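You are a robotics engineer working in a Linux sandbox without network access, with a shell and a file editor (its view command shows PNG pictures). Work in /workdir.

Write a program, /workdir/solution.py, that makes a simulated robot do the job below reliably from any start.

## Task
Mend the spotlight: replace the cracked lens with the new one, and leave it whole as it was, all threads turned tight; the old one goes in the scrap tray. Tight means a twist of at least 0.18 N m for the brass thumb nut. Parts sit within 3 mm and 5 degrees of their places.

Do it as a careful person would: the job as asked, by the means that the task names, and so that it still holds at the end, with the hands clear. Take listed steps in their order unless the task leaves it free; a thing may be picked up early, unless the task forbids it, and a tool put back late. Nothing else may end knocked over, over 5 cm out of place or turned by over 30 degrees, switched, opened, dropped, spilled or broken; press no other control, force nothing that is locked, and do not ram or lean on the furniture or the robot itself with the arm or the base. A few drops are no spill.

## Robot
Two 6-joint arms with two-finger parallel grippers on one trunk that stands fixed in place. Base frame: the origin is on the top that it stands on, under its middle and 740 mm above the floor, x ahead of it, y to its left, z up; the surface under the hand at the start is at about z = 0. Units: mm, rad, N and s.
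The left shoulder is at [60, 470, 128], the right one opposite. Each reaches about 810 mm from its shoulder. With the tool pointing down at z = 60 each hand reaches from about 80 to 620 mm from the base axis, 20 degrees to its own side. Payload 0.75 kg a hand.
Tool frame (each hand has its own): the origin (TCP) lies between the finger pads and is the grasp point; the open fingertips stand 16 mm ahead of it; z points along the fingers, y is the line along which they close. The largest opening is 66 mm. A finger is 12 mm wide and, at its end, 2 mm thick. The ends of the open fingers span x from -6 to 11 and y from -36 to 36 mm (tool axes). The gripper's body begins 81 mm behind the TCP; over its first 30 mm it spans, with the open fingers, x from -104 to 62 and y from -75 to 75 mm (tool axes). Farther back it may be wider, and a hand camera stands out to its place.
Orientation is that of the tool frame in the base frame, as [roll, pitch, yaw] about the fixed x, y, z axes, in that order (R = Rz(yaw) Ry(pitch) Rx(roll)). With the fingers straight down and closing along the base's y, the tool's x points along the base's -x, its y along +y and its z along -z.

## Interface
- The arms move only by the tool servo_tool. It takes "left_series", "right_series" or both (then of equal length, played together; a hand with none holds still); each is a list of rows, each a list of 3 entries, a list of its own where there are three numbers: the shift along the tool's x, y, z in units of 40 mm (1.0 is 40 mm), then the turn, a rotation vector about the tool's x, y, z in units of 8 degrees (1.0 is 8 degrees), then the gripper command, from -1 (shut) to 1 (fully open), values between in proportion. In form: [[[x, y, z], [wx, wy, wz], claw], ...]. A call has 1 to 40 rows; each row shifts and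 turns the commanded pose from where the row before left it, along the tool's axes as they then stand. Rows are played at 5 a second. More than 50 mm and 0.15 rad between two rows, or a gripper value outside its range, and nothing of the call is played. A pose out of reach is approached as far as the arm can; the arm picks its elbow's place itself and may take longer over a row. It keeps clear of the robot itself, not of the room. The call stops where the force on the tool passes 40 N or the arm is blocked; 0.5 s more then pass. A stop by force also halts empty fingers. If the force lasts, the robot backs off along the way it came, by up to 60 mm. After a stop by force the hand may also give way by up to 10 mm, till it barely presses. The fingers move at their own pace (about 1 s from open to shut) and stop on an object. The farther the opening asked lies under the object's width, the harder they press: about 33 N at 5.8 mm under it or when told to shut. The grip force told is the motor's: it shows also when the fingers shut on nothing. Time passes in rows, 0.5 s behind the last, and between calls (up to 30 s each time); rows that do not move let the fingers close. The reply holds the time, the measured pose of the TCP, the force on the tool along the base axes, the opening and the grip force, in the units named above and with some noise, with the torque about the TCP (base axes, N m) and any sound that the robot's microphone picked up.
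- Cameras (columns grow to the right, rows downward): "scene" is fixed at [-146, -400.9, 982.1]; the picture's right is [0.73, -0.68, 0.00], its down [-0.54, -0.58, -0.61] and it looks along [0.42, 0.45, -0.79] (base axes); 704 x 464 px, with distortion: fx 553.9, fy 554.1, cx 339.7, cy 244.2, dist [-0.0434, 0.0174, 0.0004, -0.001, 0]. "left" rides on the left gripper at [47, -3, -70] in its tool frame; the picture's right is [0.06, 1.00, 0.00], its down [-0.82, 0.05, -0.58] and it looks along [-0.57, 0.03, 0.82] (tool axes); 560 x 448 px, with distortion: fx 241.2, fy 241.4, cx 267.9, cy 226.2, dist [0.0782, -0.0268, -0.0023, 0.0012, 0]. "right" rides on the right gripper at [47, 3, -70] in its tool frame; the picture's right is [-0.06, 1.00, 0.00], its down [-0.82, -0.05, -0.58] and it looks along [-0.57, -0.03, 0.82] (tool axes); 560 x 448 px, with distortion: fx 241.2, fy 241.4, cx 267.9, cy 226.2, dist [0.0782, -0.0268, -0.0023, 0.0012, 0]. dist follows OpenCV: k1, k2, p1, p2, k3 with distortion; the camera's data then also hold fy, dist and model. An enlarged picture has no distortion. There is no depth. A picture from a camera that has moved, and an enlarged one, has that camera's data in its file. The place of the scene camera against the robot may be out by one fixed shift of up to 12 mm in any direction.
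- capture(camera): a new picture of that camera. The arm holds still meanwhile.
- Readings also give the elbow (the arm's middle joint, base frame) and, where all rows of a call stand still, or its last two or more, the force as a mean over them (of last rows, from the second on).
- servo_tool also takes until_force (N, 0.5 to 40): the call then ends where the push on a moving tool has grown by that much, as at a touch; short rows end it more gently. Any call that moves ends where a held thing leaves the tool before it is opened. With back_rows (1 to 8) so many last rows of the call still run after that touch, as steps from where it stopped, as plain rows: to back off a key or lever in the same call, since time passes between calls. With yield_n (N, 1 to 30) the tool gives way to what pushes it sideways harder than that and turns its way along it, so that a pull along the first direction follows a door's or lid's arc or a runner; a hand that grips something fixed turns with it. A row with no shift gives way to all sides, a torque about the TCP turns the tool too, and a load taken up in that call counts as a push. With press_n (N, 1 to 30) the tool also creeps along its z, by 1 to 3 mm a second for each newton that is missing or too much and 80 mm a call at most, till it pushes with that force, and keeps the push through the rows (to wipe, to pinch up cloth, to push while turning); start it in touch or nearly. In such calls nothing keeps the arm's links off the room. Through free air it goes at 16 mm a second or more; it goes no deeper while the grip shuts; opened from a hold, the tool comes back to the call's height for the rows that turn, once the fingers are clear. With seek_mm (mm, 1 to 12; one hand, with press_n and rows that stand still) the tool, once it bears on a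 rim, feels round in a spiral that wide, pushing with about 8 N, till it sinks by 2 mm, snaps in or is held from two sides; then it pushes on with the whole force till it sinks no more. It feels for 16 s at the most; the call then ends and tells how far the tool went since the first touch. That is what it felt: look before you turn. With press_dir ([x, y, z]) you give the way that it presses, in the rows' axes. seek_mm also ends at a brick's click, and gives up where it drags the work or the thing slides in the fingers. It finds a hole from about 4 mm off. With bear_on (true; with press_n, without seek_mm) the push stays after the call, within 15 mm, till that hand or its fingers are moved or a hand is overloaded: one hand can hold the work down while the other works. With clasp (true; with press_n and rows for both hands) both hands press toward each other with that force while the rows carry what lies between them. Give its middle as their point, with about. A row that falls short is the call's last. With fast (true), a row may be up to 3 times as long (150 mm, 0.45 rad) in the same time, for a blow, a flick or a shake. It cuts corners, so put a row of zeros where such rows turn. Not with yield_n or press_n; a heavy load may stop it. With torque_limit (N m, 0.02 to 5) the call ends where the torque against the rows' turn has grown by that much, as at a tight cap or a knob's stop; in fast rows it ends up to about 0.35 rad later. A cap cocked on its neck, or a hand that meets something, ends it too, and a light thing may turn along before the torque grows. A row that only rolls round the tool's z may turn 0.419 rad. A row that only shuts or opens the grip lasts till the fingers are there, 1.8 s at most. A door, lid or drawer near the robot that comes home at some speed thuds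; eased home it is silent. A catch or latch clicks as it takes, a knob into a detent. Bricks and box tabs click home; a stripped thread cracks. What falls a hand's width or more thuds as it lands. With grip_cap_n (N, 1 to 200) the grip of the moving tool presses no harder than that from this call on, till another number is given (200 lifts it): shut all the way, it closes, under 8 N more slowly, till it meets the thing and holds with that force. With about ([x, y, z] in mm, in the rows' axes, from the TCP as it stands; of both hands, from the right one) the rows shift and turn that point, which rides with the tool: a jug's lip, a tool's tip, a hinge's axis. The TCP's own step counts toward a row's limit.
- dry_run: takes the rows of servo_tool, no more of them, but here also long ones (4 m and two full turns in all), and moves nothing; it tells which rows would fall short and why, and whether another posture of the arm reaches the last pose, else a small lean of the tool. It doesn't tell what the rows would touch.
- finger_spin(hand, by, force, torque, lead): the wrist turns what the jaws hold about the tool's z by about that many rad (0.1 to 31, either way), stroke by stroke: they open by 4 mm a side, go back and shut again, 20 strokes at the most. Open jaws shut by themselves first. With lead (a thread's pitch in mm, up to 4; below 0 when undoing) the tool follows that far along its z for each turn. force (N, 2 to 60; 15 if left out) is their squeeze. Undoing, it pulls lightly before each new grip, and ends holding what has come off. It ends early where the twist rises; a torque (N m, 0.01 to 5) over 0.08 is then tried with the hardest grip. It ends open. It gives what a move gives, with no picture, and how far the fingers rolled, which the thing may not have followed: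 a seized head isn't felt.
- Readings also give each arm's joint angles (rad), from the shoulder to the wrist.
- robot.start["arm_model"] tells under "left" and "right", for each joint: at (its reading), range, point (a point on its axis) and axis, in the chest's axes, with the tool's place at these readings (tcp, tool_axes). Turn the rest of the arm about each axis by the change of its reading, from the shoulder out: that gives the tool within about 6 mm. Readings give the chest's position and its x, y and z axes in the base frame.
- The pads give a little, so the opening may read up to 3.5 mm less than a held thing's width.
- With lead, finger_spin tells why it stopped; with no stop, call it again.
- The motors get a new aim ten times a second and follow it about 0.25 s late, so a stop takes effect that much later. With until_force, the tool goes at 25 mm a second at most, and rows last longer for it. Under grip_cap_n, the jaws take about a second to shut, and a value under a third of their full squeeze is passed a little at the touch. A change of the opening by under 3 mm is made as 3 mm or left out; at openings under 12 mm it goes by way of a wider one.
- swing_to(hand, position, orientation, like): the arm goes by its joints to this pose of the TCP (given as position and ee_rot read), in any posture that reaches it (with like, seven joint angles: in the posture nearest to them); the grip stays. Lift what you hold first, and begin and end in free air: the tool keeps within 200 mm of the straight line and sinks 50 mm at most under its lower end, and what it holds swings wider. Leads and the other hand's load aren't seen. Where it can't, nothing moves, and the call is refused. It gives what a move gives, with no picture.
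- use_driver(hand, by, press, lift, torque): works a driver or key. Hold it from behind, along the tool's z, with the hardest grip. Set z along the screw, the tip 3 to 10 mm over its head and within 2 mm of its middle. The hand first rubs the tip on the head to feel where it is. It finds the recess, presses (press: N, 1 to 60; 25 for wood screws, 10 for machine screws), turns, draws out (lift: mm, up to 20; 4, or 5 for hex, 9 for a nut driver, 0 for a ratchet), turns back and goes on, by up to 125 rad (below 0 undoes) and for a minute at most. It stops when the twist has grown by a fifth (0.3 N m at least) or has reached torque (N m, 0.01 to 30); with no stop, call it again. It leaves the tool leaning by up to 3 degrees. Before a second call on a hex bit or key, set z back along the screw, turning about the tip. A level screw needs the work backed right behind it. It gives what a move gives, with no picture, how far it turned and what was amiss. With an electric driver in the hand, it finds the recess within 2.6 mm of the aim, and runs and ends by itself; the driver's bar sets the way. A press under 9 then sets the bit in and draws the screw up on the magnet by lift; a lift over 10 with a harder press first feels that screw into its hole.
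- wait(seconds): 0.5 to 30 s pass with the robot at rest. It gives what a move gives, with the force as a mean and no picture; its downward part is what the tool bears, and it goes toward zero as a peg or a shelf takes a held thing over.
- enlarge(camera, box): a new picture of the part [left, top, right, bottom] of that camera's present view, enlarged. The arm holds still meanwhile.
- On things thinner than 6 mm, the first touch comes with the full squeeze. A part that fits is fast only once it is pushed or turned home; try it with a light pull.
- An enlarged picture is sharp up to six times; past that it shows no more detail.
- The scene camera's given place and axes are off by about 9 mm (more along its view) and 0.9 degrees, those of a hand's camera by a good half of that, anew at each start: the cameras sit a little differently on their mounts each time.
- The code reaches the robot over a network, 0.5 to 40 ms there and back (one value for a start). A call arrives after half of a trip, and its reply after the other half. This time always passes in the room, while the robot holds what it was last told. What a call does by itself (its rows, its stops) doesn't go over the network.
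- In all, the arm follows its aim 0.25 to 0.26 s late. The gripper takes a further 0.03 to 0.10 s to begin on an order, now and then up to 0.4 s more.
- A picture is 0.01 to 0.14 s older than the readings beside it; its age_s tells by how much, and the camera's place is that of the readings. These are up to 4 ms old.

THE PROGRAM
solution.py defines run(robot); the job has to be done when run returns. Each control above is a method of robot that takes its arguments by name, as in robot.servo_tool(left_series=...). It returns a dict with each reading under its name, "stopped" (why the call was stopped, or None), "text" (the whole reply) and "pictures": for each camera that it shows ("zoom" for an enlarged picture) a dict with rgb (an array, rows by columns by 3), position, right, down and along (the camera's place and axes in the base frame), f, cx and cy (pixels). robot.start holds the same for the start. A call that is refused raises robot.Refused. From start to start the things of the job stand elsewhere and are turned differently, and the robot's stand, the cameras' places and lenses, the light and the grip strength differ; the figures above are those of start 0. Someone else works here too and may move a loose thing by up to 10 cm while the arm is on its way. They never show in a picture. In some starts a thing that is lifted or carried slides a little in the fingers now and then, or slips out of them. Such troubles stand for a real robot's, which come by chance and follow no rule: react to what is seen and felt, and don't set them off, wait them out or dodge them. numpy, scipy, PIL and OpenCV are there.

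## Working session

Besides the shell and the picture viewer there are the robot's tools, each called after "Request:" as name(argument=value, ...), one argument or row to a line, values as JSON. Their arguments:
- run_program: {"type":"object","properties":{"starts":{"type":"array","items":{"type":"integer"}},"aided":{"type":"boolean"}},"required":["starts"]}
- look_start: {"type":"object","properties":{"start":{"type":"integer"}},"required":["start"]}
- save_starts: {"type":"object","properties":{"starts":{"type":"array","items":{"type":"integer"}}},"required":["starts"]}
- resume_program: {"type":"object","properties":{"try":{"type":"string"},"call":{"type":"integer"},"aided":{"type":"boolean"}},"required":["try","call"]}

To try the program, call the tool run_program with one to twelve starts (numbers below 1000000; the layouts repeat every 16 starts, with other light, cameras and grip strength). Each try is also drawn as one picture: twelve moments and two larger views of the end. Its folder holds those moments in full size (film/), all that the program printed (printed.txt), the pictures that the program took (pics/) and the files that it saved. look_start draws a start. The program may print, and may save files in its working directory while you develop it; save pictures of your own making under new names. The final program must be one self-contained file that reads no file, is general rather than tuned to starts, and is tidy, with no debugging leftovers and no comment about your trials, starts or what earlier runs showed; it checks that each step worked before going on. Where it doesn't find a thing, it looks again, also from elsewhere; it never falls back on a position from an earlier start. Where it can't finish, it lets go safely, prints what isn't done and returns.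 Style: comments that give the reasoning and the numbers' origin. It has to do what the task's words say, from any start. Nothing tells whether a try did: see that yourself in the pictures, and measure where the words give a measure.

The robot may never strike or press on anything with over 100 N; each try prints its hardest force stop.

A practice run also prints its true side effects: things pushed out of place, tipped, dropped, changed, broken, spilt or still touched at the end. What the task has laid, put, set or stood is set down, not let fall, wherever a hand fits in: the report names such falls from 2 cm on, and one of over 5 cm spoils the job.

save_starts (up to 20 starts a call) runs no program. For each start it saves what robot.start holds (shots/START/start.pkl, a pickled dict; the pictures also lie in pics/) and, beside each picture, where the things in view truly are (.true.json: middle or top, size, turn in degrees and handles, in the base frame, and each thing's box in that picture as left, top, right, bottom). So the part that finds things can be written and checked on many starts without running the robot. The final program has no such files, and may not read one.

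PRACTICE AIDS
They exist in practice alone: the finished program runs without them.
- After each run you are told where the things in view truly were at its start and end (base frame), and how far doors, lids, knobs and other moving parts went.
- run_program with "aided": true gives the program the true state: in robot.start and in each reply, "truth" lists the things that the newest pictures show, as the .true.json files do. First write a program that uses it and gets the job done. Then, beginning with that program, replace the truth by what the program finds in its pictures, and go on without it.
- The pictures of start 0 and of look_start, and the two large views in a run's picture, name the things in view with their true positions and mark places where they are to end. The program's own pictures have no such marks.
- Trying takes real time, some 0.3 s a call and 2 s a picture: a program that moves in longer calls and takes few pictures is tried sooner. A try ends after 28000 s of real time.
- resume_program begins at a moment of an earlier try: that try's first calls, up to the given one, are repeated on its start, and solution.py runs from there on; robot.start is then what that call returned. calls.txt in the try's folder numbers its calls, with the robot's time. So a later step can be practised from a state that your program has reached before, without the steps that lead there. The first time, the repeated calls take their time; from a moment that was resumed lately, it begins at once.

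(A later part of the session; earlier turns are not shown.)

View /workdir/pics/a.png

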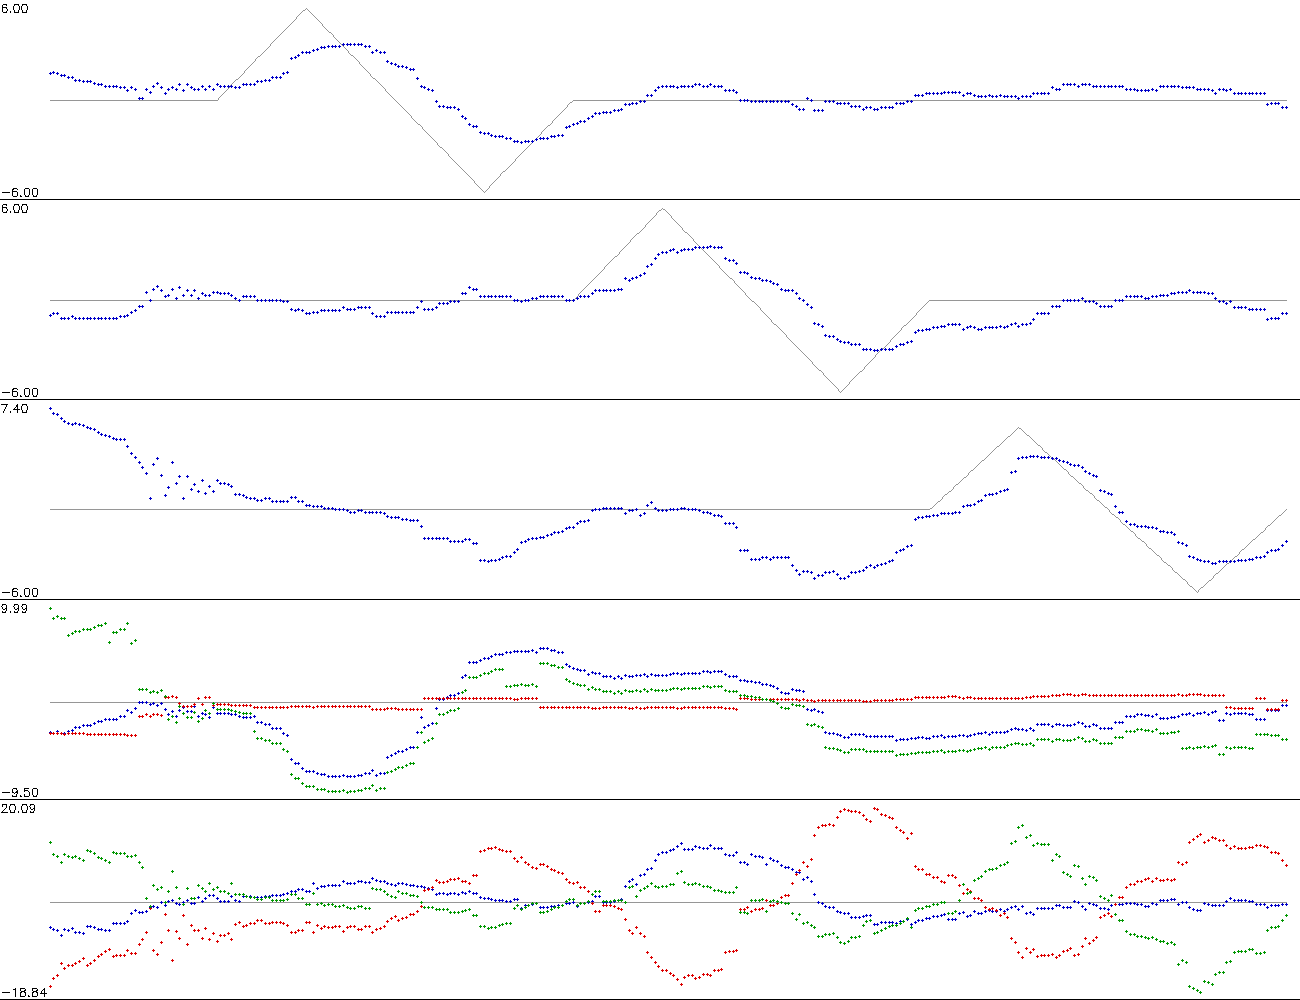

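```bash
cd /workdir; ls; ls dev dev/src runs; wc -l dev/src/*.py dev/*.py; cat dev/build.sh
```

```text
__pycache__
dev
pics
runs
shots
show_truth.py
solution.py
start0
dev:
G004.pkl
G005.pkl
Ms004.pkl
ba.py
build.sh
core.py
devtools.py
geo.py
kin0.py
lib0.py
mont.py
plot.py
src
t1.py
t2.py
t3.py
t4.py
t5.py
t6.py
t7.py
t8.py
vis0.py
x1.py
x2.py
x3.py
x4.py
x5.py
x6.py

dev/src:
a_geometry.py
b_solids.py
c_parts.py
d_fit.py
e_arm.py
f_control.py

runs:
002_start10
003_start10
004_start10
005_start1
005_start12
005_start6
006_start1
007_start1
008_start1
009_start1
010_start1
  119 dev/src/a_geometry.py
  104 dev/src/b_solids.py
   27 dev/src/c_parts.py
  104 dev/src/d_fit.py
   75 dev/src/e_arm.py
  179 dev/src/f_control.py
   25 dev/ba.py
  608 dev/core.py
   19 dev/devtools.py
   73 dev/geo.py
   13 dev/kin0.py
   43 dev/lib0.py
   16 dev/mont.py
   13 dev/plot.py
   12 dev/t1.py
   17 dev/t2.py
    7 dev/t3.py
   18 dev/t4.py
   25 dev/t5.py
   19 dev/t6.py
   28 dev/t7.py
   10 dev/t8.py
   79 dev/vis0.py
   27 dev/x1.py
   19 dev/x2.py
   28 dev/x3.py
   11 dev/x4.py
   17 dev/x5.py
   11 dev/x6.py
 1746 total
#!/bin/bash
# usage: build.sh [extra dev files]
cd /workdir/dev; cat src/*.py > core.py; cat core.py "$@" > /workdir/solution.py; python3 -m py_compile /workdir/solution.py
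```

```bash
cd /workdir/dev; cat src/a_geometry.py src/b_solids.py src/c_parts.py
```

```text
"""Mend the spotlight."""
import cv2
import numpy as np
from scipy.spatial.transform import Rotation

# ---------------------------------------------------------------- poses (4 x 4, mm and rad)

UP = np.array([0., 0., 1.])


def rot(vector):
    return cv2.Rodrigues(np.asarray(vector, float))[0]


def rotvec(R):
    return Rotation.from_matrix(R).as_rotvec()


def frame(R=np.eye(3), p=(0, 0, 0)):
    T = np.eye(4)
    T[:3, :3], T[:3, 3] = R, p
    return T


def shift(x=0., y=0., z=0.):
    return frame(p=(x, y, z))


def upright(x, y, z=0., yaw=0.):
    return frame(rot(UP * yaw), (x, y, z))


def inv(T):
    return frame(T[:3, :3].T, -T[:3, :3].T @ T[:3, 3])


def apply(T, points):
    return np.asarray(points, float) @ T[:3, :3].T + T[:3, 3]


def gap(A, B):
    """Shift and turn, in the outer frame's axes, that take pose A to pose B."""
    return np.r_[B[:3, 3] - A[:3, 3], rotvec(B[:3, :3] @ A[:3, :3].T)]


def moved(T, step):
    """The inverse of gap: pose T after that shift and turn."""
    return frame(rot(step[3:]) @ T[:3, :3], T[:3, 3] + step[:3])


def yaw_of(T):
    return np.arctan2(T[1, 0] - T[0, 1], T[0, 0] + T[1, 1])


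def tilt_of(T):
    """Degrees between a pose's z and the vertical."""
    return np.degrees(np.arccos(np.clip(T[2, 2], -1, 1)))


def wrap(angle, period=2 * np.pi):
    return (angle + period / 2) % period - period / 2


def hand_down(x, y, z, yaw=0.):
    """Tool pose with the fingers straight down; at yaw 0 they close along y."""
    return frame(rot(UP * yaw) @ np.diag([-1., 1., -1.]), (x, y, z))


class Picture:
    """A picture with its lens. pose (camera in the world) and tool are set by whoever took it."""

    def __init__(self, data):
        self.rgb = np.asarray(data['rgb'])
        self.f = np.array([data['f'], data.get('fy', data['f'])])
        self.centre = np.array([data['cx'], data['cy']])
        self.dist = np.asarray(data.get('dist', np.zeros(5)), float)
        self.size = np.array(self.rgb.shape[1::-1])
        u, _, v = np.linalg.svd(np.c_[data['right'], data['down'], data['along']])
        self.pose = frame(u @ v, data['position'])
        self.tool = None
        self.smooth = cv2.GaussianBlur(self.rgb.astype(np.float32), (0, 0), 0.7)
        self.free = np.ones(self.rgb.shape[:2], np.uint8)    # 0 where the fingers hide the view

    def project(self, points):
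        """Pixels of world points."""
        X = apply(inv(self.pose), points)
        x, y = (X[..., i] / np.maximum(X[..., 2], 1e-3) for i in (0, 1))
        k1, k2, p1, p2, k3 = self.dist
        r2 = np.minimum(x * x + y * y, 2.5)      # the polynomial folds back beyond the corners
        g = 1 + r2 * (k1 + r2 * (k2 + r2 * k3))
        return np.stack([x * g + 2 * p1 * x * y + p2 * (r2 + 2 * x * x),
                         y * g + p1 * (r2 + 2 * y * y) + 2 * p2 * x * y], -1) * self.f + self.centre

    def rays(self, pixels):
        """Unit directions, in the world, through pixels."""
        n = (np.asarray(pixels, float).reshape(-1, 1, 2) - self.centre) / self.f
        n = cv2.undistortPoints(n, np.eye(3), self.dist).reshape(-1, 2)
        d = np.c_[n, np.ones(len(n))] @ self.pose[:3, :3].T
        return d / np.linalg.norm(d, axis=1, keepdims=True)

    def on_level(self, pixels, z):
        """World points at height z that show at these pixels."""
        d, eye = self.rays(pixels), self.pose[:3, 3]
        return eye + d * ((z - eye[2]) / np.minimum(d[:, 2], -1e-3))[:, None]

    def box(self, points, margin):
        """The part of the picture, [left, top, right, bottom], that holds these world points."""
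        u = self.project(points)
        low = np.clip(u.min(0) - margin, 0, self.size - 40)
        return [int(v) for v in np.r_[low, np.clip(u.max(0) + margin, low + 40, self.size)]]

    def shows(self, points, margin=3):
        """Which world points fall inside the picture and beside the fingers."""
        u = self.project(points)
        ok = ((u > margin) & (u < self.size - 1 - margin)).all(-1)
        ok &= apply(inv(self.pose), points)[..., 2] > 10
        i = np.clip(np.round(u), 0, self.size - 1).astype(int)
        return ok & (self.free[i[..., 1], i[..., 0]] > 0)


# ---------------------------------------------------------------- solids and their edges

def along(a, b, spacing):
    """Points, with their direction, spread over the line from a to b."""
    a, b = np.asarray(a, float), np.asarray(b, float)
    length = np.linalg.norm(b - a)
    n = int(length / spacing)
    return np.c_[a + ((np.arange(n) + .5) / max(n, 1))[:, None] * (b - a),
                 np.tile((b - a) / length, (n, 1))]


def around(x, y, z, r, spacing):
    """Points, with their direction, spread over a level circle."""
    n = max(12, int(2 * np.pi * r / spacing))
    a = (np.arange(n) + .5) * 2 * np.pi / n
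    c, s = np.cos(a), np.sin(a)
    return np.c_[x + r * c, y + r * s, z + 0 * a, -s, c, 0 * a]


def carried(T, edges):
    return np.c_[apply(T, edges[:, :3]), edges[:, 3:] @ T[:3, :3].T]


SKIN = 0.04     # mm that a solid is shrunk by, so that it doesn't hide its own edges


class Block:
    """A box with upright bores (x, y, r). With no spacing it only hides other things."""

    def __init__(self, a, b, bores=(), pose=np.eye(4), spacing=5.):
        self.lo, self.hi = np.minimum(a, b).astype(float), np.maximum(a, b).astype(float)
        self.bores, self.pose = bores, pose
        lines = [np.zeros((0, 6))]
        for axis in range(3 if spacing else 0):
            for corner in ((0, 0), (0, 1), (1, 0), (1, 1)):
                ends = [np.where(np.insert(corner, axis, end), self.hi, self.lo) for end in (0, 1)]
                lines.append(along(*ends, spacing))
        for x, y, r in bores if spacing else ():
            lines += [around(x, y, z, r, .7 * spacing) for z in (self.lo[2], self.hi[2])]
        self.lines = np.vstack(lines)

    def edges(self, eye):
        return self.lines

    def span(self, eye, rays):
        """Where each ray eye + t * ray enters and leaves."""
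        a, b = (self.lo + SKIN - eye) / rays, (self.hi - SKIN - eye) / rays
        return np.minimum(a, b).max(1), np.maximum(a, b).min(1)


class Tube:
    """An upright cylinder, solid or with a bore."""

    def __init__(self, r, z0, z1, bore=0., pose=np.eye(4), spacing=3.):
        self.r, self.z, self.pose, self.spacing = r, (z0, z1), pose, spacing
        self.bores = [(0, 0, bore)] if bore else []
        self.lines = np.vstack([np.zeros((0, 6))] + [around(0, 0, z, radius, spacing)
                               for z in self.z for radius in (r, bore) if radius and spacing])

    def edges(self, eye):
        distance = np.hypot(eye[0], eye[1])
        if not self.spacing or distance < 1.5 * self.r:
            return self.lines
        flanks = np.arctan2(eye[1], eye[0]) + np.arccos(self.r / distance) * np.array([-1, 1])
        return np.vstack([self.lines] + [
            along(*[(self.r * np.cos(a), self.r * np.sin(a), z) for z in self.z], self.spacing)
            for a in flanks])

    def span(self, eye, rays):
        a, b = (rays[:, :2] ** 2).sum(1), rays[:, :2] @ eye[:2]
        root = np.sqrt(np.maximum(b * b - a * (eye[:2] @ eye[:2] - (self.r - SKIN) ** 2), 0))
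        low, high = (self.z[0] + SKIN - eye[2]) / rays[:, 2], (self.z[1] - SKIN - eye[2]) / rays[:, 2]
        return (np.maximum((-b - root) / a, np.minimum(low, high)),
                np.minimum((-b + root) / a, np.maximum(low, high)))


def hidden(things, eye, points):
    """Which points lie behind one of the things, a list of (solids, pose), as seen from eye."""
    behind = np.zeros(len(points), bool)
    for solids, pose in things:
        for solid in solids:
            back = inv(pose @ solid.pose)
            start = apply(back, eye)
            rays = apply(back, points) - start
            rays[np.abs(rays) < 1e-9] = 1e-9
            enter, leave = solid.span(start, rays)
            leave = np.minimum(leave, 1)
            hit = (enter < leave) & (leave > 0)
            for x, y, r in solid.bores:
                off = [np.hypot(*(start[:2] - (x, y) + t[:, None] * rays[:, :2]).T) for t in (enter, leave)]
                hit &= np.maximum(*off) > r + 2 * SKIN
            behind |= hit
    return behind


def edges_in_view(picture, things, others=()):
    """World points and directions of the things' edges that the picture should show."""
    eye = picture.pose[:3, 3]
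    edges = np.vstack([carried(pose @ solid.pose, solid.edges(apply(inv(pose @ solid.pose), eye)))
                       for solids, pose in things for solid in solids])
    edges = edges[picture.shows(edges[:, :3])]
    return edges[~hidden(list(things) + list(others), eye, edges[:, :3])]


# ---------------------------------------------------------------- the spotlight's parts

STUD_Y = 60.
SIDES = (-1, 1)
DECK_Z, SHADE_Z, NUT_Z, STUD_TOP = 125., 148., 151.3, 162.

BODY = [Block((-41.8, -74.5, 121), (41.8, 74.5, DECK_Z)),
        Block((-39.5, -84.5, 0), (39.5, 84.5, 4), spacing=8),
        Block((-36, -54, 10), (36, 54, 121), spacing=0),
        Block((-12, -66, 4), (12, 66, 95), spacing=0),
        Tube(31, DECK_Z, 130, bore=27, spacing=4)]
BODY += [Tube(3, DECK_Z, STUD_TOP, pose=shift(y=s * STUD_Y)) for s in SIDES]

LENS = [Tube(26, 0, 18, bore=23), Tube(23, 0, 15, spacing=0)]

RETAINER = [Block((-27.9, -73, 18), (27.9, 73, 23), [(0, 0, 22)] + [(0, s * STUD_Y, 4) for s in SIDES])]
RETAINER += [Block((-27.9, s * 47.4, 0), (27.9, s * 73, 18), [(0, s * STUD_Y, 4)]) for s in SIDES]

SHADE = [Block((-27.7, -73, 0), (27.7, 73, 3.3), [(0, 0, 22.1)] + [(0, s * STUD_Y, 4) for s in SIDES])]
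for half in (upright(0, 0), upright(0, 0, 0, np.pi)):
    SHADE += [Block((-1, -28.8, 0), (1, 28.8, 48.7), pose=half @ frame(rot((0, .236, 0)), (26.1, 0, 4))),
              Block((-19.9, 25.9, 4), (19.9, 27.9, 29.3), pose=half),
              Tube(2, -19.7, 19.7, pose=half @ frame(rot((np.pi / 2, 0, 0)), (26.6, 0, 6.7)), spacing=5)]

NUT = [Tube(13.2, 6.7, 16.7, bore=3.1, spacing=2), Tube(8, 0, 6.7, bore=3.1)]
```

```bash
cd /workdir/dev; cat src/d_fit.py src/e_arm.py
```

```text
# ---------------------------------------------------------------- fitting a pose to edges

def edge_directions(picture, edges):
    """Pixels of edge points and the unit direction of the edge there."""
    u = picture.project(edges[:, :3])
    t = picture.project(edges[:, :3] + .1 * edges[:, 3:]) - u
    return u, t / np.maximum(np.linalg.norm(t, axis=1, keepdims=True), 1e-9)


def nearest_edges(picture, u, t, reach):
    """Looks across each edge point for a step in colour: its offset (pixels), weight, normal."""
    normal = np.c_[-t[:, 1], t[:, 0]]
    steps = np.arange(-int(2.5 * reach + 2), int(2.5 * reach + 2) + .1, .5)
    across = (u[:, None] + steps[:, None] * normal[:, None]).astype(np.float32)
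    colour = np.mean([cv2.remap(picture.smooth, across + (k * t[:, None]).astype(np.float32), None,
                                cv2.INTER_LINEAR, borderMode=cv2.BORDER_REPLICATE)
                      for k in range(-2, 3)], axis=0)      # along the edge, against the grain
    slope = np.linalg.norm(colour[:, 2:] - colour[:, :-2], axis=2)
    a, b, c = slope[:, :-2], slope[:, 1:-1], slope[:, 2:]
    place = steps[2:-2] + .25 * (a - c) / np.minimum(a - 2 * b + c, -1e-6)
    # The parts are black, so a step counts by its size against the root of the brightness.
    strength = b * 5 / np.sqrt(colour[:, 2:-2].mean(2) + 4)
    strength = np.where((b > a) & (b >= c) & (strength > .8), np.minimum(strength, 8), 0)
    best = (strength * np.exp(-.5 * (np.clip(place, -99, 99) / reach) ** 2)).argmax(1)
    rows = np.arange(len(u))
    weight = np.minimum(strength[rows, best], 6) / 6
    return np.where(weight > 0, place[rows, best], 0), weight, normal


class Fit:
    """Outcome of fit_edges: the world motion found, how well the edges agree, how sure it is."""

    def __init__(self, motion, score=0., count=0, information=np.zeros((6, 6))):
        self.motion, self.score, self.count, self.information = motion, score, count, information


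def fit_edges(picture, edges_at, pivot, sigma, reaches):
    """Moves a model till its edges lie on the picture's.

    edges_at(motion) gives the model's visible edges after a world motion. sigma (mm, rad) is how far
    it is likely to be off, about the pivot; reaches are the shrinking search widths in pixels.
    """
    total, prior = np.zeros(6), np.diag(1 / np.asarray(sigma, float) ** 2)
    centre = shift(*pivot)
    motion = np.eye(4)
    for reach in reaches:
        edges = edges_at(motion)
        if len(edges) < 12:
            return Fit(motion)
        points = edges[:, :3]
        u, t = edge_directions(picture, edges)
        offset, weight, normal = nearest_edges(picture, u, t, reach)
        slide = np.stack([((picture.project(points + .01 * axis) - u) * normal).sum(1) * 100
                          for axis in np.eye(3)], 1)
        J = np.c_[slide, np.cross(points - pivot - total[:3], slide)]
        step = np.zeros(6)
        for _ in range(5):
            w = weight / (1 + ((offset - J @ step) / (.6 * reach)) ** 2) / max(1., reach) ** 2
            information = J.T @ (J * w[:, None])
            step = np.linalg.solve(information + prior, J.T @ (w * offset) - prior @ total)
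        total = gap(centre, moved(moved(centre, total), step))
        motion = moved(centre, total) @ inv(centre)
    score = np.mean(weight * np.exp(-.5 * ((offset - J @ step) / .8) ** 2))
    return Fit(motion, score, len(edges), information)


def slide_search(picture, edges, span):
    """World motion (a turn about the camera) that best lays edges on the picture, within span px."""
    root = np.sqrt(cv2.GaussianBlur(picture.smooth, (0, 0), 1.3) + 4) * 10
    gx, gy = cv2.Sobel(root, -1, 1, 0) / 8, cv2.Sobel(root, -1, 0, 1) / 8
    angles = np.arange(12) * np.pi / 12
    maps = np.array([np.minimum(np.linalg.norm(gx * np.cos(a) + gy * np.sin(a), axis=2), 5)
                     for a in angles]) * picture.free
    maps = np.pad(maps - maps.mean(0), ((0, 0), (span, span), (span, span)))
    u, t = edge_directions(picture, edges)
    bins = np.round(np.arctan2(t[:, 0], -t[:, 1]) / angles[1]).astype(int) % 12
    votes = sum(maps[k, y:y + 2 * span + 1, x:x + 2 * span + 1]
                for (x, y), k in zip(np.round(u).astype(int), bins))
    best = np.array(np.unravel_index(votes.argmax(), votes.shape))[::-1] - span
    a, b = picture.rays([u.mean(0), u.mean(0) + best])
    eye = shift(*picture.pose[:3, 3])
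    return eye @ frame(rot(np.cross(a, b))) @ inv(eye)


WIDE, NARROW = (8, 6, 4, 3, 2, 1.5, 1.2, 1), (3, 2, 1.5, 1.2, 1)


def fit_things(picture, things, pivot, sigma, reaches=NARROW, others=(), span=0):
    """Fits things, a list of (solids, pose) that move as one; others only hide them."""
    first = np.eye(4)
    if span:
        edges = edges_in_view(picture, things, others)
        if len(edges) < 12:
            return Fit(first)
        first = slide_search(picture, edges, span)

    def edges_at(motion):
        return edges_in_view(picture, [(s, motion @ first @ pose) for s, pose in things], others)

    fit = fit_edges(picture, edges_at, apply(first, pivot), sigma, reaches)
    fit.motion = fit.motion @ first
    return fit


# ---------------------------------------------------------------- an arm and its hand camera

JOINTS = [0, 1, 3, 4, 5, 6]     # of the seven readings, the third is no joint

# A finger's outline in the tool frame, y counted from half the opening.
TIP_NEAR, TIP_BACK, TIP_FAR = (8.2, 0., 17.1), (8., 1.5, 17.7), (-1.6, -.1, 17.)
ROOT_FAR, ROOT_BACK = (-15.4, 3.7, -20.), (13.6, 13.4, -10.)


def finger_points(points, width, side):
    return (np.array(points, float) + (0, width / 2, 0)) * (1, side, 1)


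def finger_edges(width):
    lines = [(TIP_NEAR, TIP_FAR, .8), (TIP_FAR, ROOT_FAR, 1.3), (TIP_BACK, ROOT_BACK, 1.3)]
    return np.vstack([along(*finger_points([a, b], width, side), spacing)[1:-1]
                      for a, b, spacing in lines for side in SIDES])


def finger_mask(picture, width):
    """Marks what the fingers and their carriages cover of a hand camera's picture."""
    outline = [TIP_BACK, TIP_NEAR, TIP_FAR, ROOT_FAR, (-24, 5, -48), (-24, 70, -60), (17, 70, -26),
               (16.5, 19.5, -24)]
    for side in SIDES:
        corners = finger_points(outline, width, side)
        rim = np.linspace(corners, np.roll(corners, -1, 0), 8, axis=1).reshape(-1, 3)
        pixels = np.round(np.clip(picture.project(apply(picture.tool, rim)), -9999, 9999)).astype(np.int32)
        cv2.fillPoly(picture.free, [pixels], 0)
        cv2.polylines(picture.free, [pixels], True, 0, 7)


class Chain:
    """Forward and inverse kinematics from robot.start['arm_model']."""

    def __init__(self, start, side):
        model = start['arm_model'][side]
        self.at, self.range, self.point, axis = (np.array(model[k], float)[JOINTS]
                                                 for k in ('at', 'range', 'point', 'axis'))
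        self.axis = axis / np.linalg.norm(axis, axis=1, keepdims=True)
        self.chest = shift(*start['chest position'])
        u, _, v = np.linalg.svd(np.array(model['tool_axes']).T)
        self.tcp = frame(u @ v, model['tcp'])

    def forward(self, q):
        """The tool's pose, and each joint's axis and a point on it."""
        T, axes, points = self.chest, [], []
        for axis, point, angle in zip(self.axis, self.point, q - self.at):
            axes.append(T[:3, :3] @ axis)
            points.append(apply(T, point))
            R = rot(axis * angle)
            T = T @ frame(R, point - R @ point)
        return T @ self.tcp, np.array(axes), np.array(points)

    def jacobian(self, q, point=None):
        T, axes, points = self.forward(q)
        return np.c_[np.cross(axes, (T[:3, 3] if point is None else point) - points), axes].T

    def inverse(self, T, q):
        """Joint angles near q that reach T, or None."""
        for _ in range(30):
            error = gap(self.forward(q)[0], T)
            if np.abs(error[:3]).max() < .01 and np.abs(error[3:]).max() < 1e-4:
                return q
            step = np.linalg.lstsq(self.jacobian(q), error, rcond=None)[0]
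            q = q + step * min(1, .4 / np.abs(step).max())
        return None

    def weights(self, q):
        """Torque (N m) of the arm's weight at each joint, for links of about 0.8 kg each."""
        T, axes, points = self.forward(q)
        links = [(1, (points[1] + points[2]) / 2), (3, points[3]), (5, apply(T, (0, 0, -110)))]
        return np.array([sum(axes[j] @ np.cross(middle - points[j], -8e-3 * UP)
                             for last, middle in links if j <= last) for j in range(6)])
```

```bash
cd /workdir/dev; cat src/f_control.py devtools.py x3.py x4.py
```

```text
MOUNT = frame(Rotation.from_euler('xyz', [-35.09, .03, 93.43], degrees=True).as_matrix(), (47.3, 2.8, -70.3))
SPOT_PIVOT = np.array([0., 0., 150.])
TIP_PIVOT = np.array([0., 0., 10.])
OPEN = 66.
DEG = np.pi / 180


def six(mm, degrees):
    """Spread or tolerance of a pose: three lengths and three angles."""
    return np.r_[np.broadcast_to(mm, 3), np.broadcast_to(degrees, 3) * DEG]


class Arm:
    PRIOR = np.r_[np.array([.3, 1.5, 1.5, 2.5, 2.5, 2.5]) * DEG, [.004] * 4, six(4., .5), [30, 30, 10 * DEG]]

    def __init__(self, robot, side):
        self.robot, self.side = robot, side
        self.chain = Chain(robot.start, side)
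        self.errors = np.zeros(19)      # joint zeros (6), sag (4), camera mount (6), spotlight (3)
        self.spot_guess = np.eye(4)
        self.sightings = []
        self.claw = 1.
        self.take(robot.start)
        self.aim = self.read.copy()
        self.way = np.zeros(6)

    # -- readings

    def take(self, reply):
        self.reply = reply
        self.read = frame(Rotation.from_euler('xyz', reply[self.side + '_ee_rot']).as_matrix(),
                          reply[self.side + '_position'])
        rough = np.array(reply[self.side + '_joint angles'])[JOINTS]
        exact = self.chain.inverse(self.read, rough)
        self.q = exact if exact is not None and np.abs(exact - rough).max() < .02 else rough
        self.width = reply[self.side + '_width']

    def slack(self, weights):
        return self.errors[:6] + np.r_[0, self.errors[6:10], 0] * weights

    def tool_at(self, q):
        return self.chain.forward(q + self.slack(self.chain.weights(q)))[0]

    @property
    def tool(self):
        """The tool's true pose."""
        return self.tool_at(self.q)

    @property
    def mount(self):
        return moved(MOUNT, self.errors[10:16])

    @property
    def spot(self):
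        x, y, yaw = self.errors[16:]
        return moved(self.spot_guess, np.array([x, y, 0, 0, 0, yaw]))

    def joints_for(self, pose, near=None):
        """Motor angles that truly give a pose; None if it is out of reach."""
        q = self.chain.inverse(pose, self.q if near is None else near)
        return None if q is None else q - self.slack(self.chain.weights(q))

    # -- calibration

    def learn(self, picture, seen, fit, on_arm):
        """Adds a sighting (pose seen of the spotlight's or the fingers' pivot) and solves anew."""
        floor = six(.25, (.15, .25, .1)) if on_arm else six(.05, .1)
        spread = np.linalg.inv(fit.information + np.diag(six(30., 20.) ** -2)) + np.diag(floor ** 2)
        self.sightings.append((picture.q if on_arm else None, self.chain.weights(picture.q),
                               inv(picture.pose) @ seen, np.linalg.inv(spread)))
        for _ in range(3):
            A = np.diag(self.PRIOR ** -2.)
            b = -A @ self.errors
            for sighting in self.sightings:
                miss, J = self.miss(*sighting[:3])
                weight = sighting[3] / max(1., np.sqrt(miss @ sighting[3] @ miss) / 4)
                A += J.T @ weight @ J
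                b -= J.T @ weight @ miss
            self.errors += np.linalg.solve(A, b)

    def miss(self, q, weights, seen):
        J = np.zeros((6, 19))
        if q is None:
            tool, expected = np.eye(4), shift(*TIP_PIVOT)
        else:
            q = q + self.slack(weights)
            tool, expected = self.chain.forward(q)[0], self.spot @ shift(*SPOT_PIVOT)
            J[:, :6] = self.chain.jacobian(q, expected[:3, 3])
            J[:, 6:10] = J[:, 1:5] * weights[1:5]
            J[(0, 1, 5), (16, 17, 18)] = -1
        camera, axes = tool @ self.mount, tool[:3, :3]
        J[:3, 10:13] = J[3:, 13:16] = axes
        J[:3, 13:16] = np.cross(axes.T, expected[:3, 3] - camera[:3, 3]).T
        return gap(expected, camera @ seen), J

    # -- pictures

    def look(self, points=None, margin=10):
        """A picture of the hand camera, enlarged round the world points if there are any."""
        self.take(self.robot.wait(seconds=.5))
        if points is None:
            data = self.robot.capture(camera=self.side)['pictures'][self.side]
        else:
            whole = self.place(Picture(self.robot.start['pictures'][self.side]))
            data = self.robot.enlarge(camera=self.side, box=whole.box(points, margin))['pictures']['zoom']
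        picture = self.place(Picture(data))
        finger_mask(picture, self.width)
        return picture

    def place(self, picture, q=None):
        picture.q = self.q if q is None else q
        picture.tool = self.tool_at(picture.q)
        picture.pose = picture.tool @ self.mount
        return picture

    # -- motion

    def play(self, aims, step=25., turn=.12, **options):
        """Sends the command along straight lines through the aims (as the motors read)."""
        rows = []
        for aim in aims:
            way = gap(self.aim, aim)
            n = int(np.ceil(max(1, np.linalg.norm(way[:3]) / step, np.linalg.norm(way[3:]) / turn)))
            for _ in range(n):
                ahead = moved(self.aim, way / n)
                local = inv(self.aim) @ ahead
                rows.append([(local[:3, 3] / 40).tolist(), (rotvec(local[:3, :3]) / (8 * DEG)).tolist(),
                             float(self.claw)])
                self.aim = ahead
        for first in range(0, len(rows), 40):
            before = self.q
            self.take(self.robot.servo_tool(**{self.side + '_series': rows[first:first + 40]}, **options))
            self.way = np.where(np.abs(self.q - before) > .004, np.sign(self.q - before), self.way)
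            if self.reply['stopped']:
                self.aim = self.read.copy()
                return False
        return True

    def go(self, *poses, step=25., **options):
        """Moves through true poses; friction leaves it a few mm off."""
        aims, q = [], self.q
        for pose in poses:
            q = self.joints_for(pose, q)
            if q is None:
                raise Trouble('a pose is out of reach')
            aims.append(self.chain.forward(q)[0])
        return self.play(aims, step, **options)

    def nudge(self, way, step=2., **options):
        """Shifts the command by a world shift and turn."""
        return self.play([moved(self.aim, np.asarray(way, float))], step, **options)

    KICK = np.array([6., 9., 6., 5., 3., 5.]) * 1e-3

    def settle(self, pose, tolerance=six(.5, .4), tries=12):
        """Creeps up on a true pose against the joints' friction."""
        for count in range(tries):
            error = gap(self.tool, pose)
            if (np.abs(error) < tolerance).all():
                self.count = count
                return True
            J = self.chain.jacobian(self.q)
            dq = np.linalg.solve(J, error)
            matters = np.abs(J * dq / tolerance[:, None]).max(0) > .4
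            kick = self.KICK * np.sign(dq) * (matters & (np.sign(dq) != self.way))
            self.way = np.where(matters, np.sign(dq), self.way)
            self.nudge(J @ (.8 * dq + kick), 6.)
        self.count = tries
        return False

    def grip(self, width, **options):
        self.claw = float(np.clip(2 * width / OPEN - 1, -1, 1))
        self.play([self.aim], **options)


class Trouble(Exception):
    pass



import pickle, os, time
np.set_printoptions(precision=2,suppress=True,linewidth=200)
LOGF=None;PICS=[]
KK=np.array([1,1,1,57.3,57.3,57.3])
def log(*a):
    global LOGF
    if LOGF is None: LOGF=open('log.txt','w')
    print(*a,file=LOGF,flush=True)
def keep(tag,p,**k):
    d=dict(tag=tag,rgb=p.rgb,f=p.f,centre=p.centre,dist=p.dist,pose=p.pose,tool=p.tool,q=getattr(p,'q',None),**k)
    pickle.dump(d,open(f'k{len(PICS):03d}.pkl','wb'));PICS.append(tag)
def state(a,tag=''):
    r=a.reply;s=a.side;log(tag,'t',r['time'],'tool',a.tool[:3,3],'tilt',round(180-tilt_of(a.tool),2),'aim-read',gap(a.read,a.aim)[:3],'F',r[s+'_wrist_force'],'M',r[s+'_moment'],'w',a.width,r[s+'_grip_force'],r['stopped'])
def brief(r):
    return ' | '.join(l for l in r['text'].split('\n') if not l.startswith(('left_','chest','right_elbow','right_joint','right_ee','right joints')))
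def corners(lo,hi): return np.array([[x,y,z] for x in(lo[0],hi[0]) for y in(lo[1],hi[1]) for z in(lo[2],hi[2])],float)
def dump(a,name): pickle.dump({k:v for k,v in a.__dict__.items() if k not in('robot','reply','chain')},open(name,'wb'))
def stack(S,level=5,nuts=(-1,1)):
    t=[(BODY,S),(LENS,S@shift(z=DECK_Z)),(RETAINER,S@shift(z=DECK_Z)),(SHADE,S@shift(z=SHADE_Z))][:level]
    return t+[(NUT,S@shift(0,s*STUD_Y,NUT_Z)) for s in (nuts if level==5 else ())]
def sight(a,level=5,nuts=(-1,1),first=False,tag='',learn=True):
    S=a.spot;p=a.look(apply(S,corners((-40,-78,125),(40,78,195))),60 if first else 10);piv=apply(S,SPOT_PIVOT)
    f=fit_things(p,stack(S,level,nuts),piv,six(15.,5.) if first else six(3.,1.5),WIDE if first else NARROW,span=70 if first else 12)
    if first:
        g=fit_things(p,stack(f.motion@S,level,nuts),apply(f.motion,piv),six(5.,3.),WIDE[2:]);g.motion=g.motion@f.motion;f=g
    log('sight',tag,round(f.score,2),f.count,gap(S@shift(*SPOT_PIVOT),f.motion@S@shift(*SPOT_PIVOT))*KK)
    keep('spot'+tag,p,S=f.motion@S,level=level,nuts=nuts,width=a.width)
    if learn:a.learn(p,f.motion@S@shift(*SPOT_PIVOT),f,True)
def fingers(a):
    E=finger_edges(a.width);p=a.look(apply(a.tool,E[:,:3]),12);p.pose=a.mount;p.free[:]=1
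    def at(m):
        e=carried(m,E);return e[p.shows(e[:,:3])]
    m0=slide_search(p,at(np.eye(4)),40)
    f=fit_edges(p,lambda m:at(m@m0),apply(m0,TIP_PIVOT),six(4.,2.),WIDE);M=f.motion@m0
    log('fingers',round(f.score,2),f.count,gap(shift(*TIP_PIVOT),M@shift(*TIP_PIVOT))*KK);keep('fingers',p,S=M,width=a.width)
    a.learn(p,M@shift(*TIP_PIVOT),f,False)
def calibrate(a,robot):
    a.spot_guess=upright(290,-80)
    a.go(hand_down(220,-230,280,0));fingers(a)
    a.go(hand_down(285,-90,260,0));sight(a,first=True)
    a.go(hand_down(290,-110,260,1.57));sight(a,first=True)
    a.go(hand_down(290,-60,250,-1.2));sight(a)
    a.go(hand_down(280,-140,235,0));sight(a)
    a.go(hand_down(280,-30,232,0));sight(a)
    log(a.errors[:6]/DEG,a.errors[6:10]*1e3,a.errors[10:16]*KK,a.errors[16:])
def run(robot):
    a=Arm(robot,'right');calibrate(a,robot)
    S=a.spot;n=apply(S,(0,-60,168))
    a.go(hand_down(n[0],n[1],230,0));a.grip(42)
    a.go(hand_down(n[0],n[1],196,0));log(a.settle(hand_down(n[0],n[1],196,0)),a.count);state(a,'hover');sight(a,tag='hover')
    G=hand_down(n[0],n[1],173,0);a.nudge(np.r_[gap(a.tool,G)[:3],0,0,0],4);state(a,'low');log(a.settle(G),a.count);state(a,'low')
    keep('low',a.look(),S=a.spot,width=a.width);dump(a,'arm.pkl')
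    for k in range(6):
        r=robot.finger_spin(hand='right',by=-12.5,lead=-1.0);a.take(r);log(brief(r));state(a,'spin');log(a.q)
        keep('spun',a.look(),S=a.spot,width=a.width)
        if a.width<27: break
```

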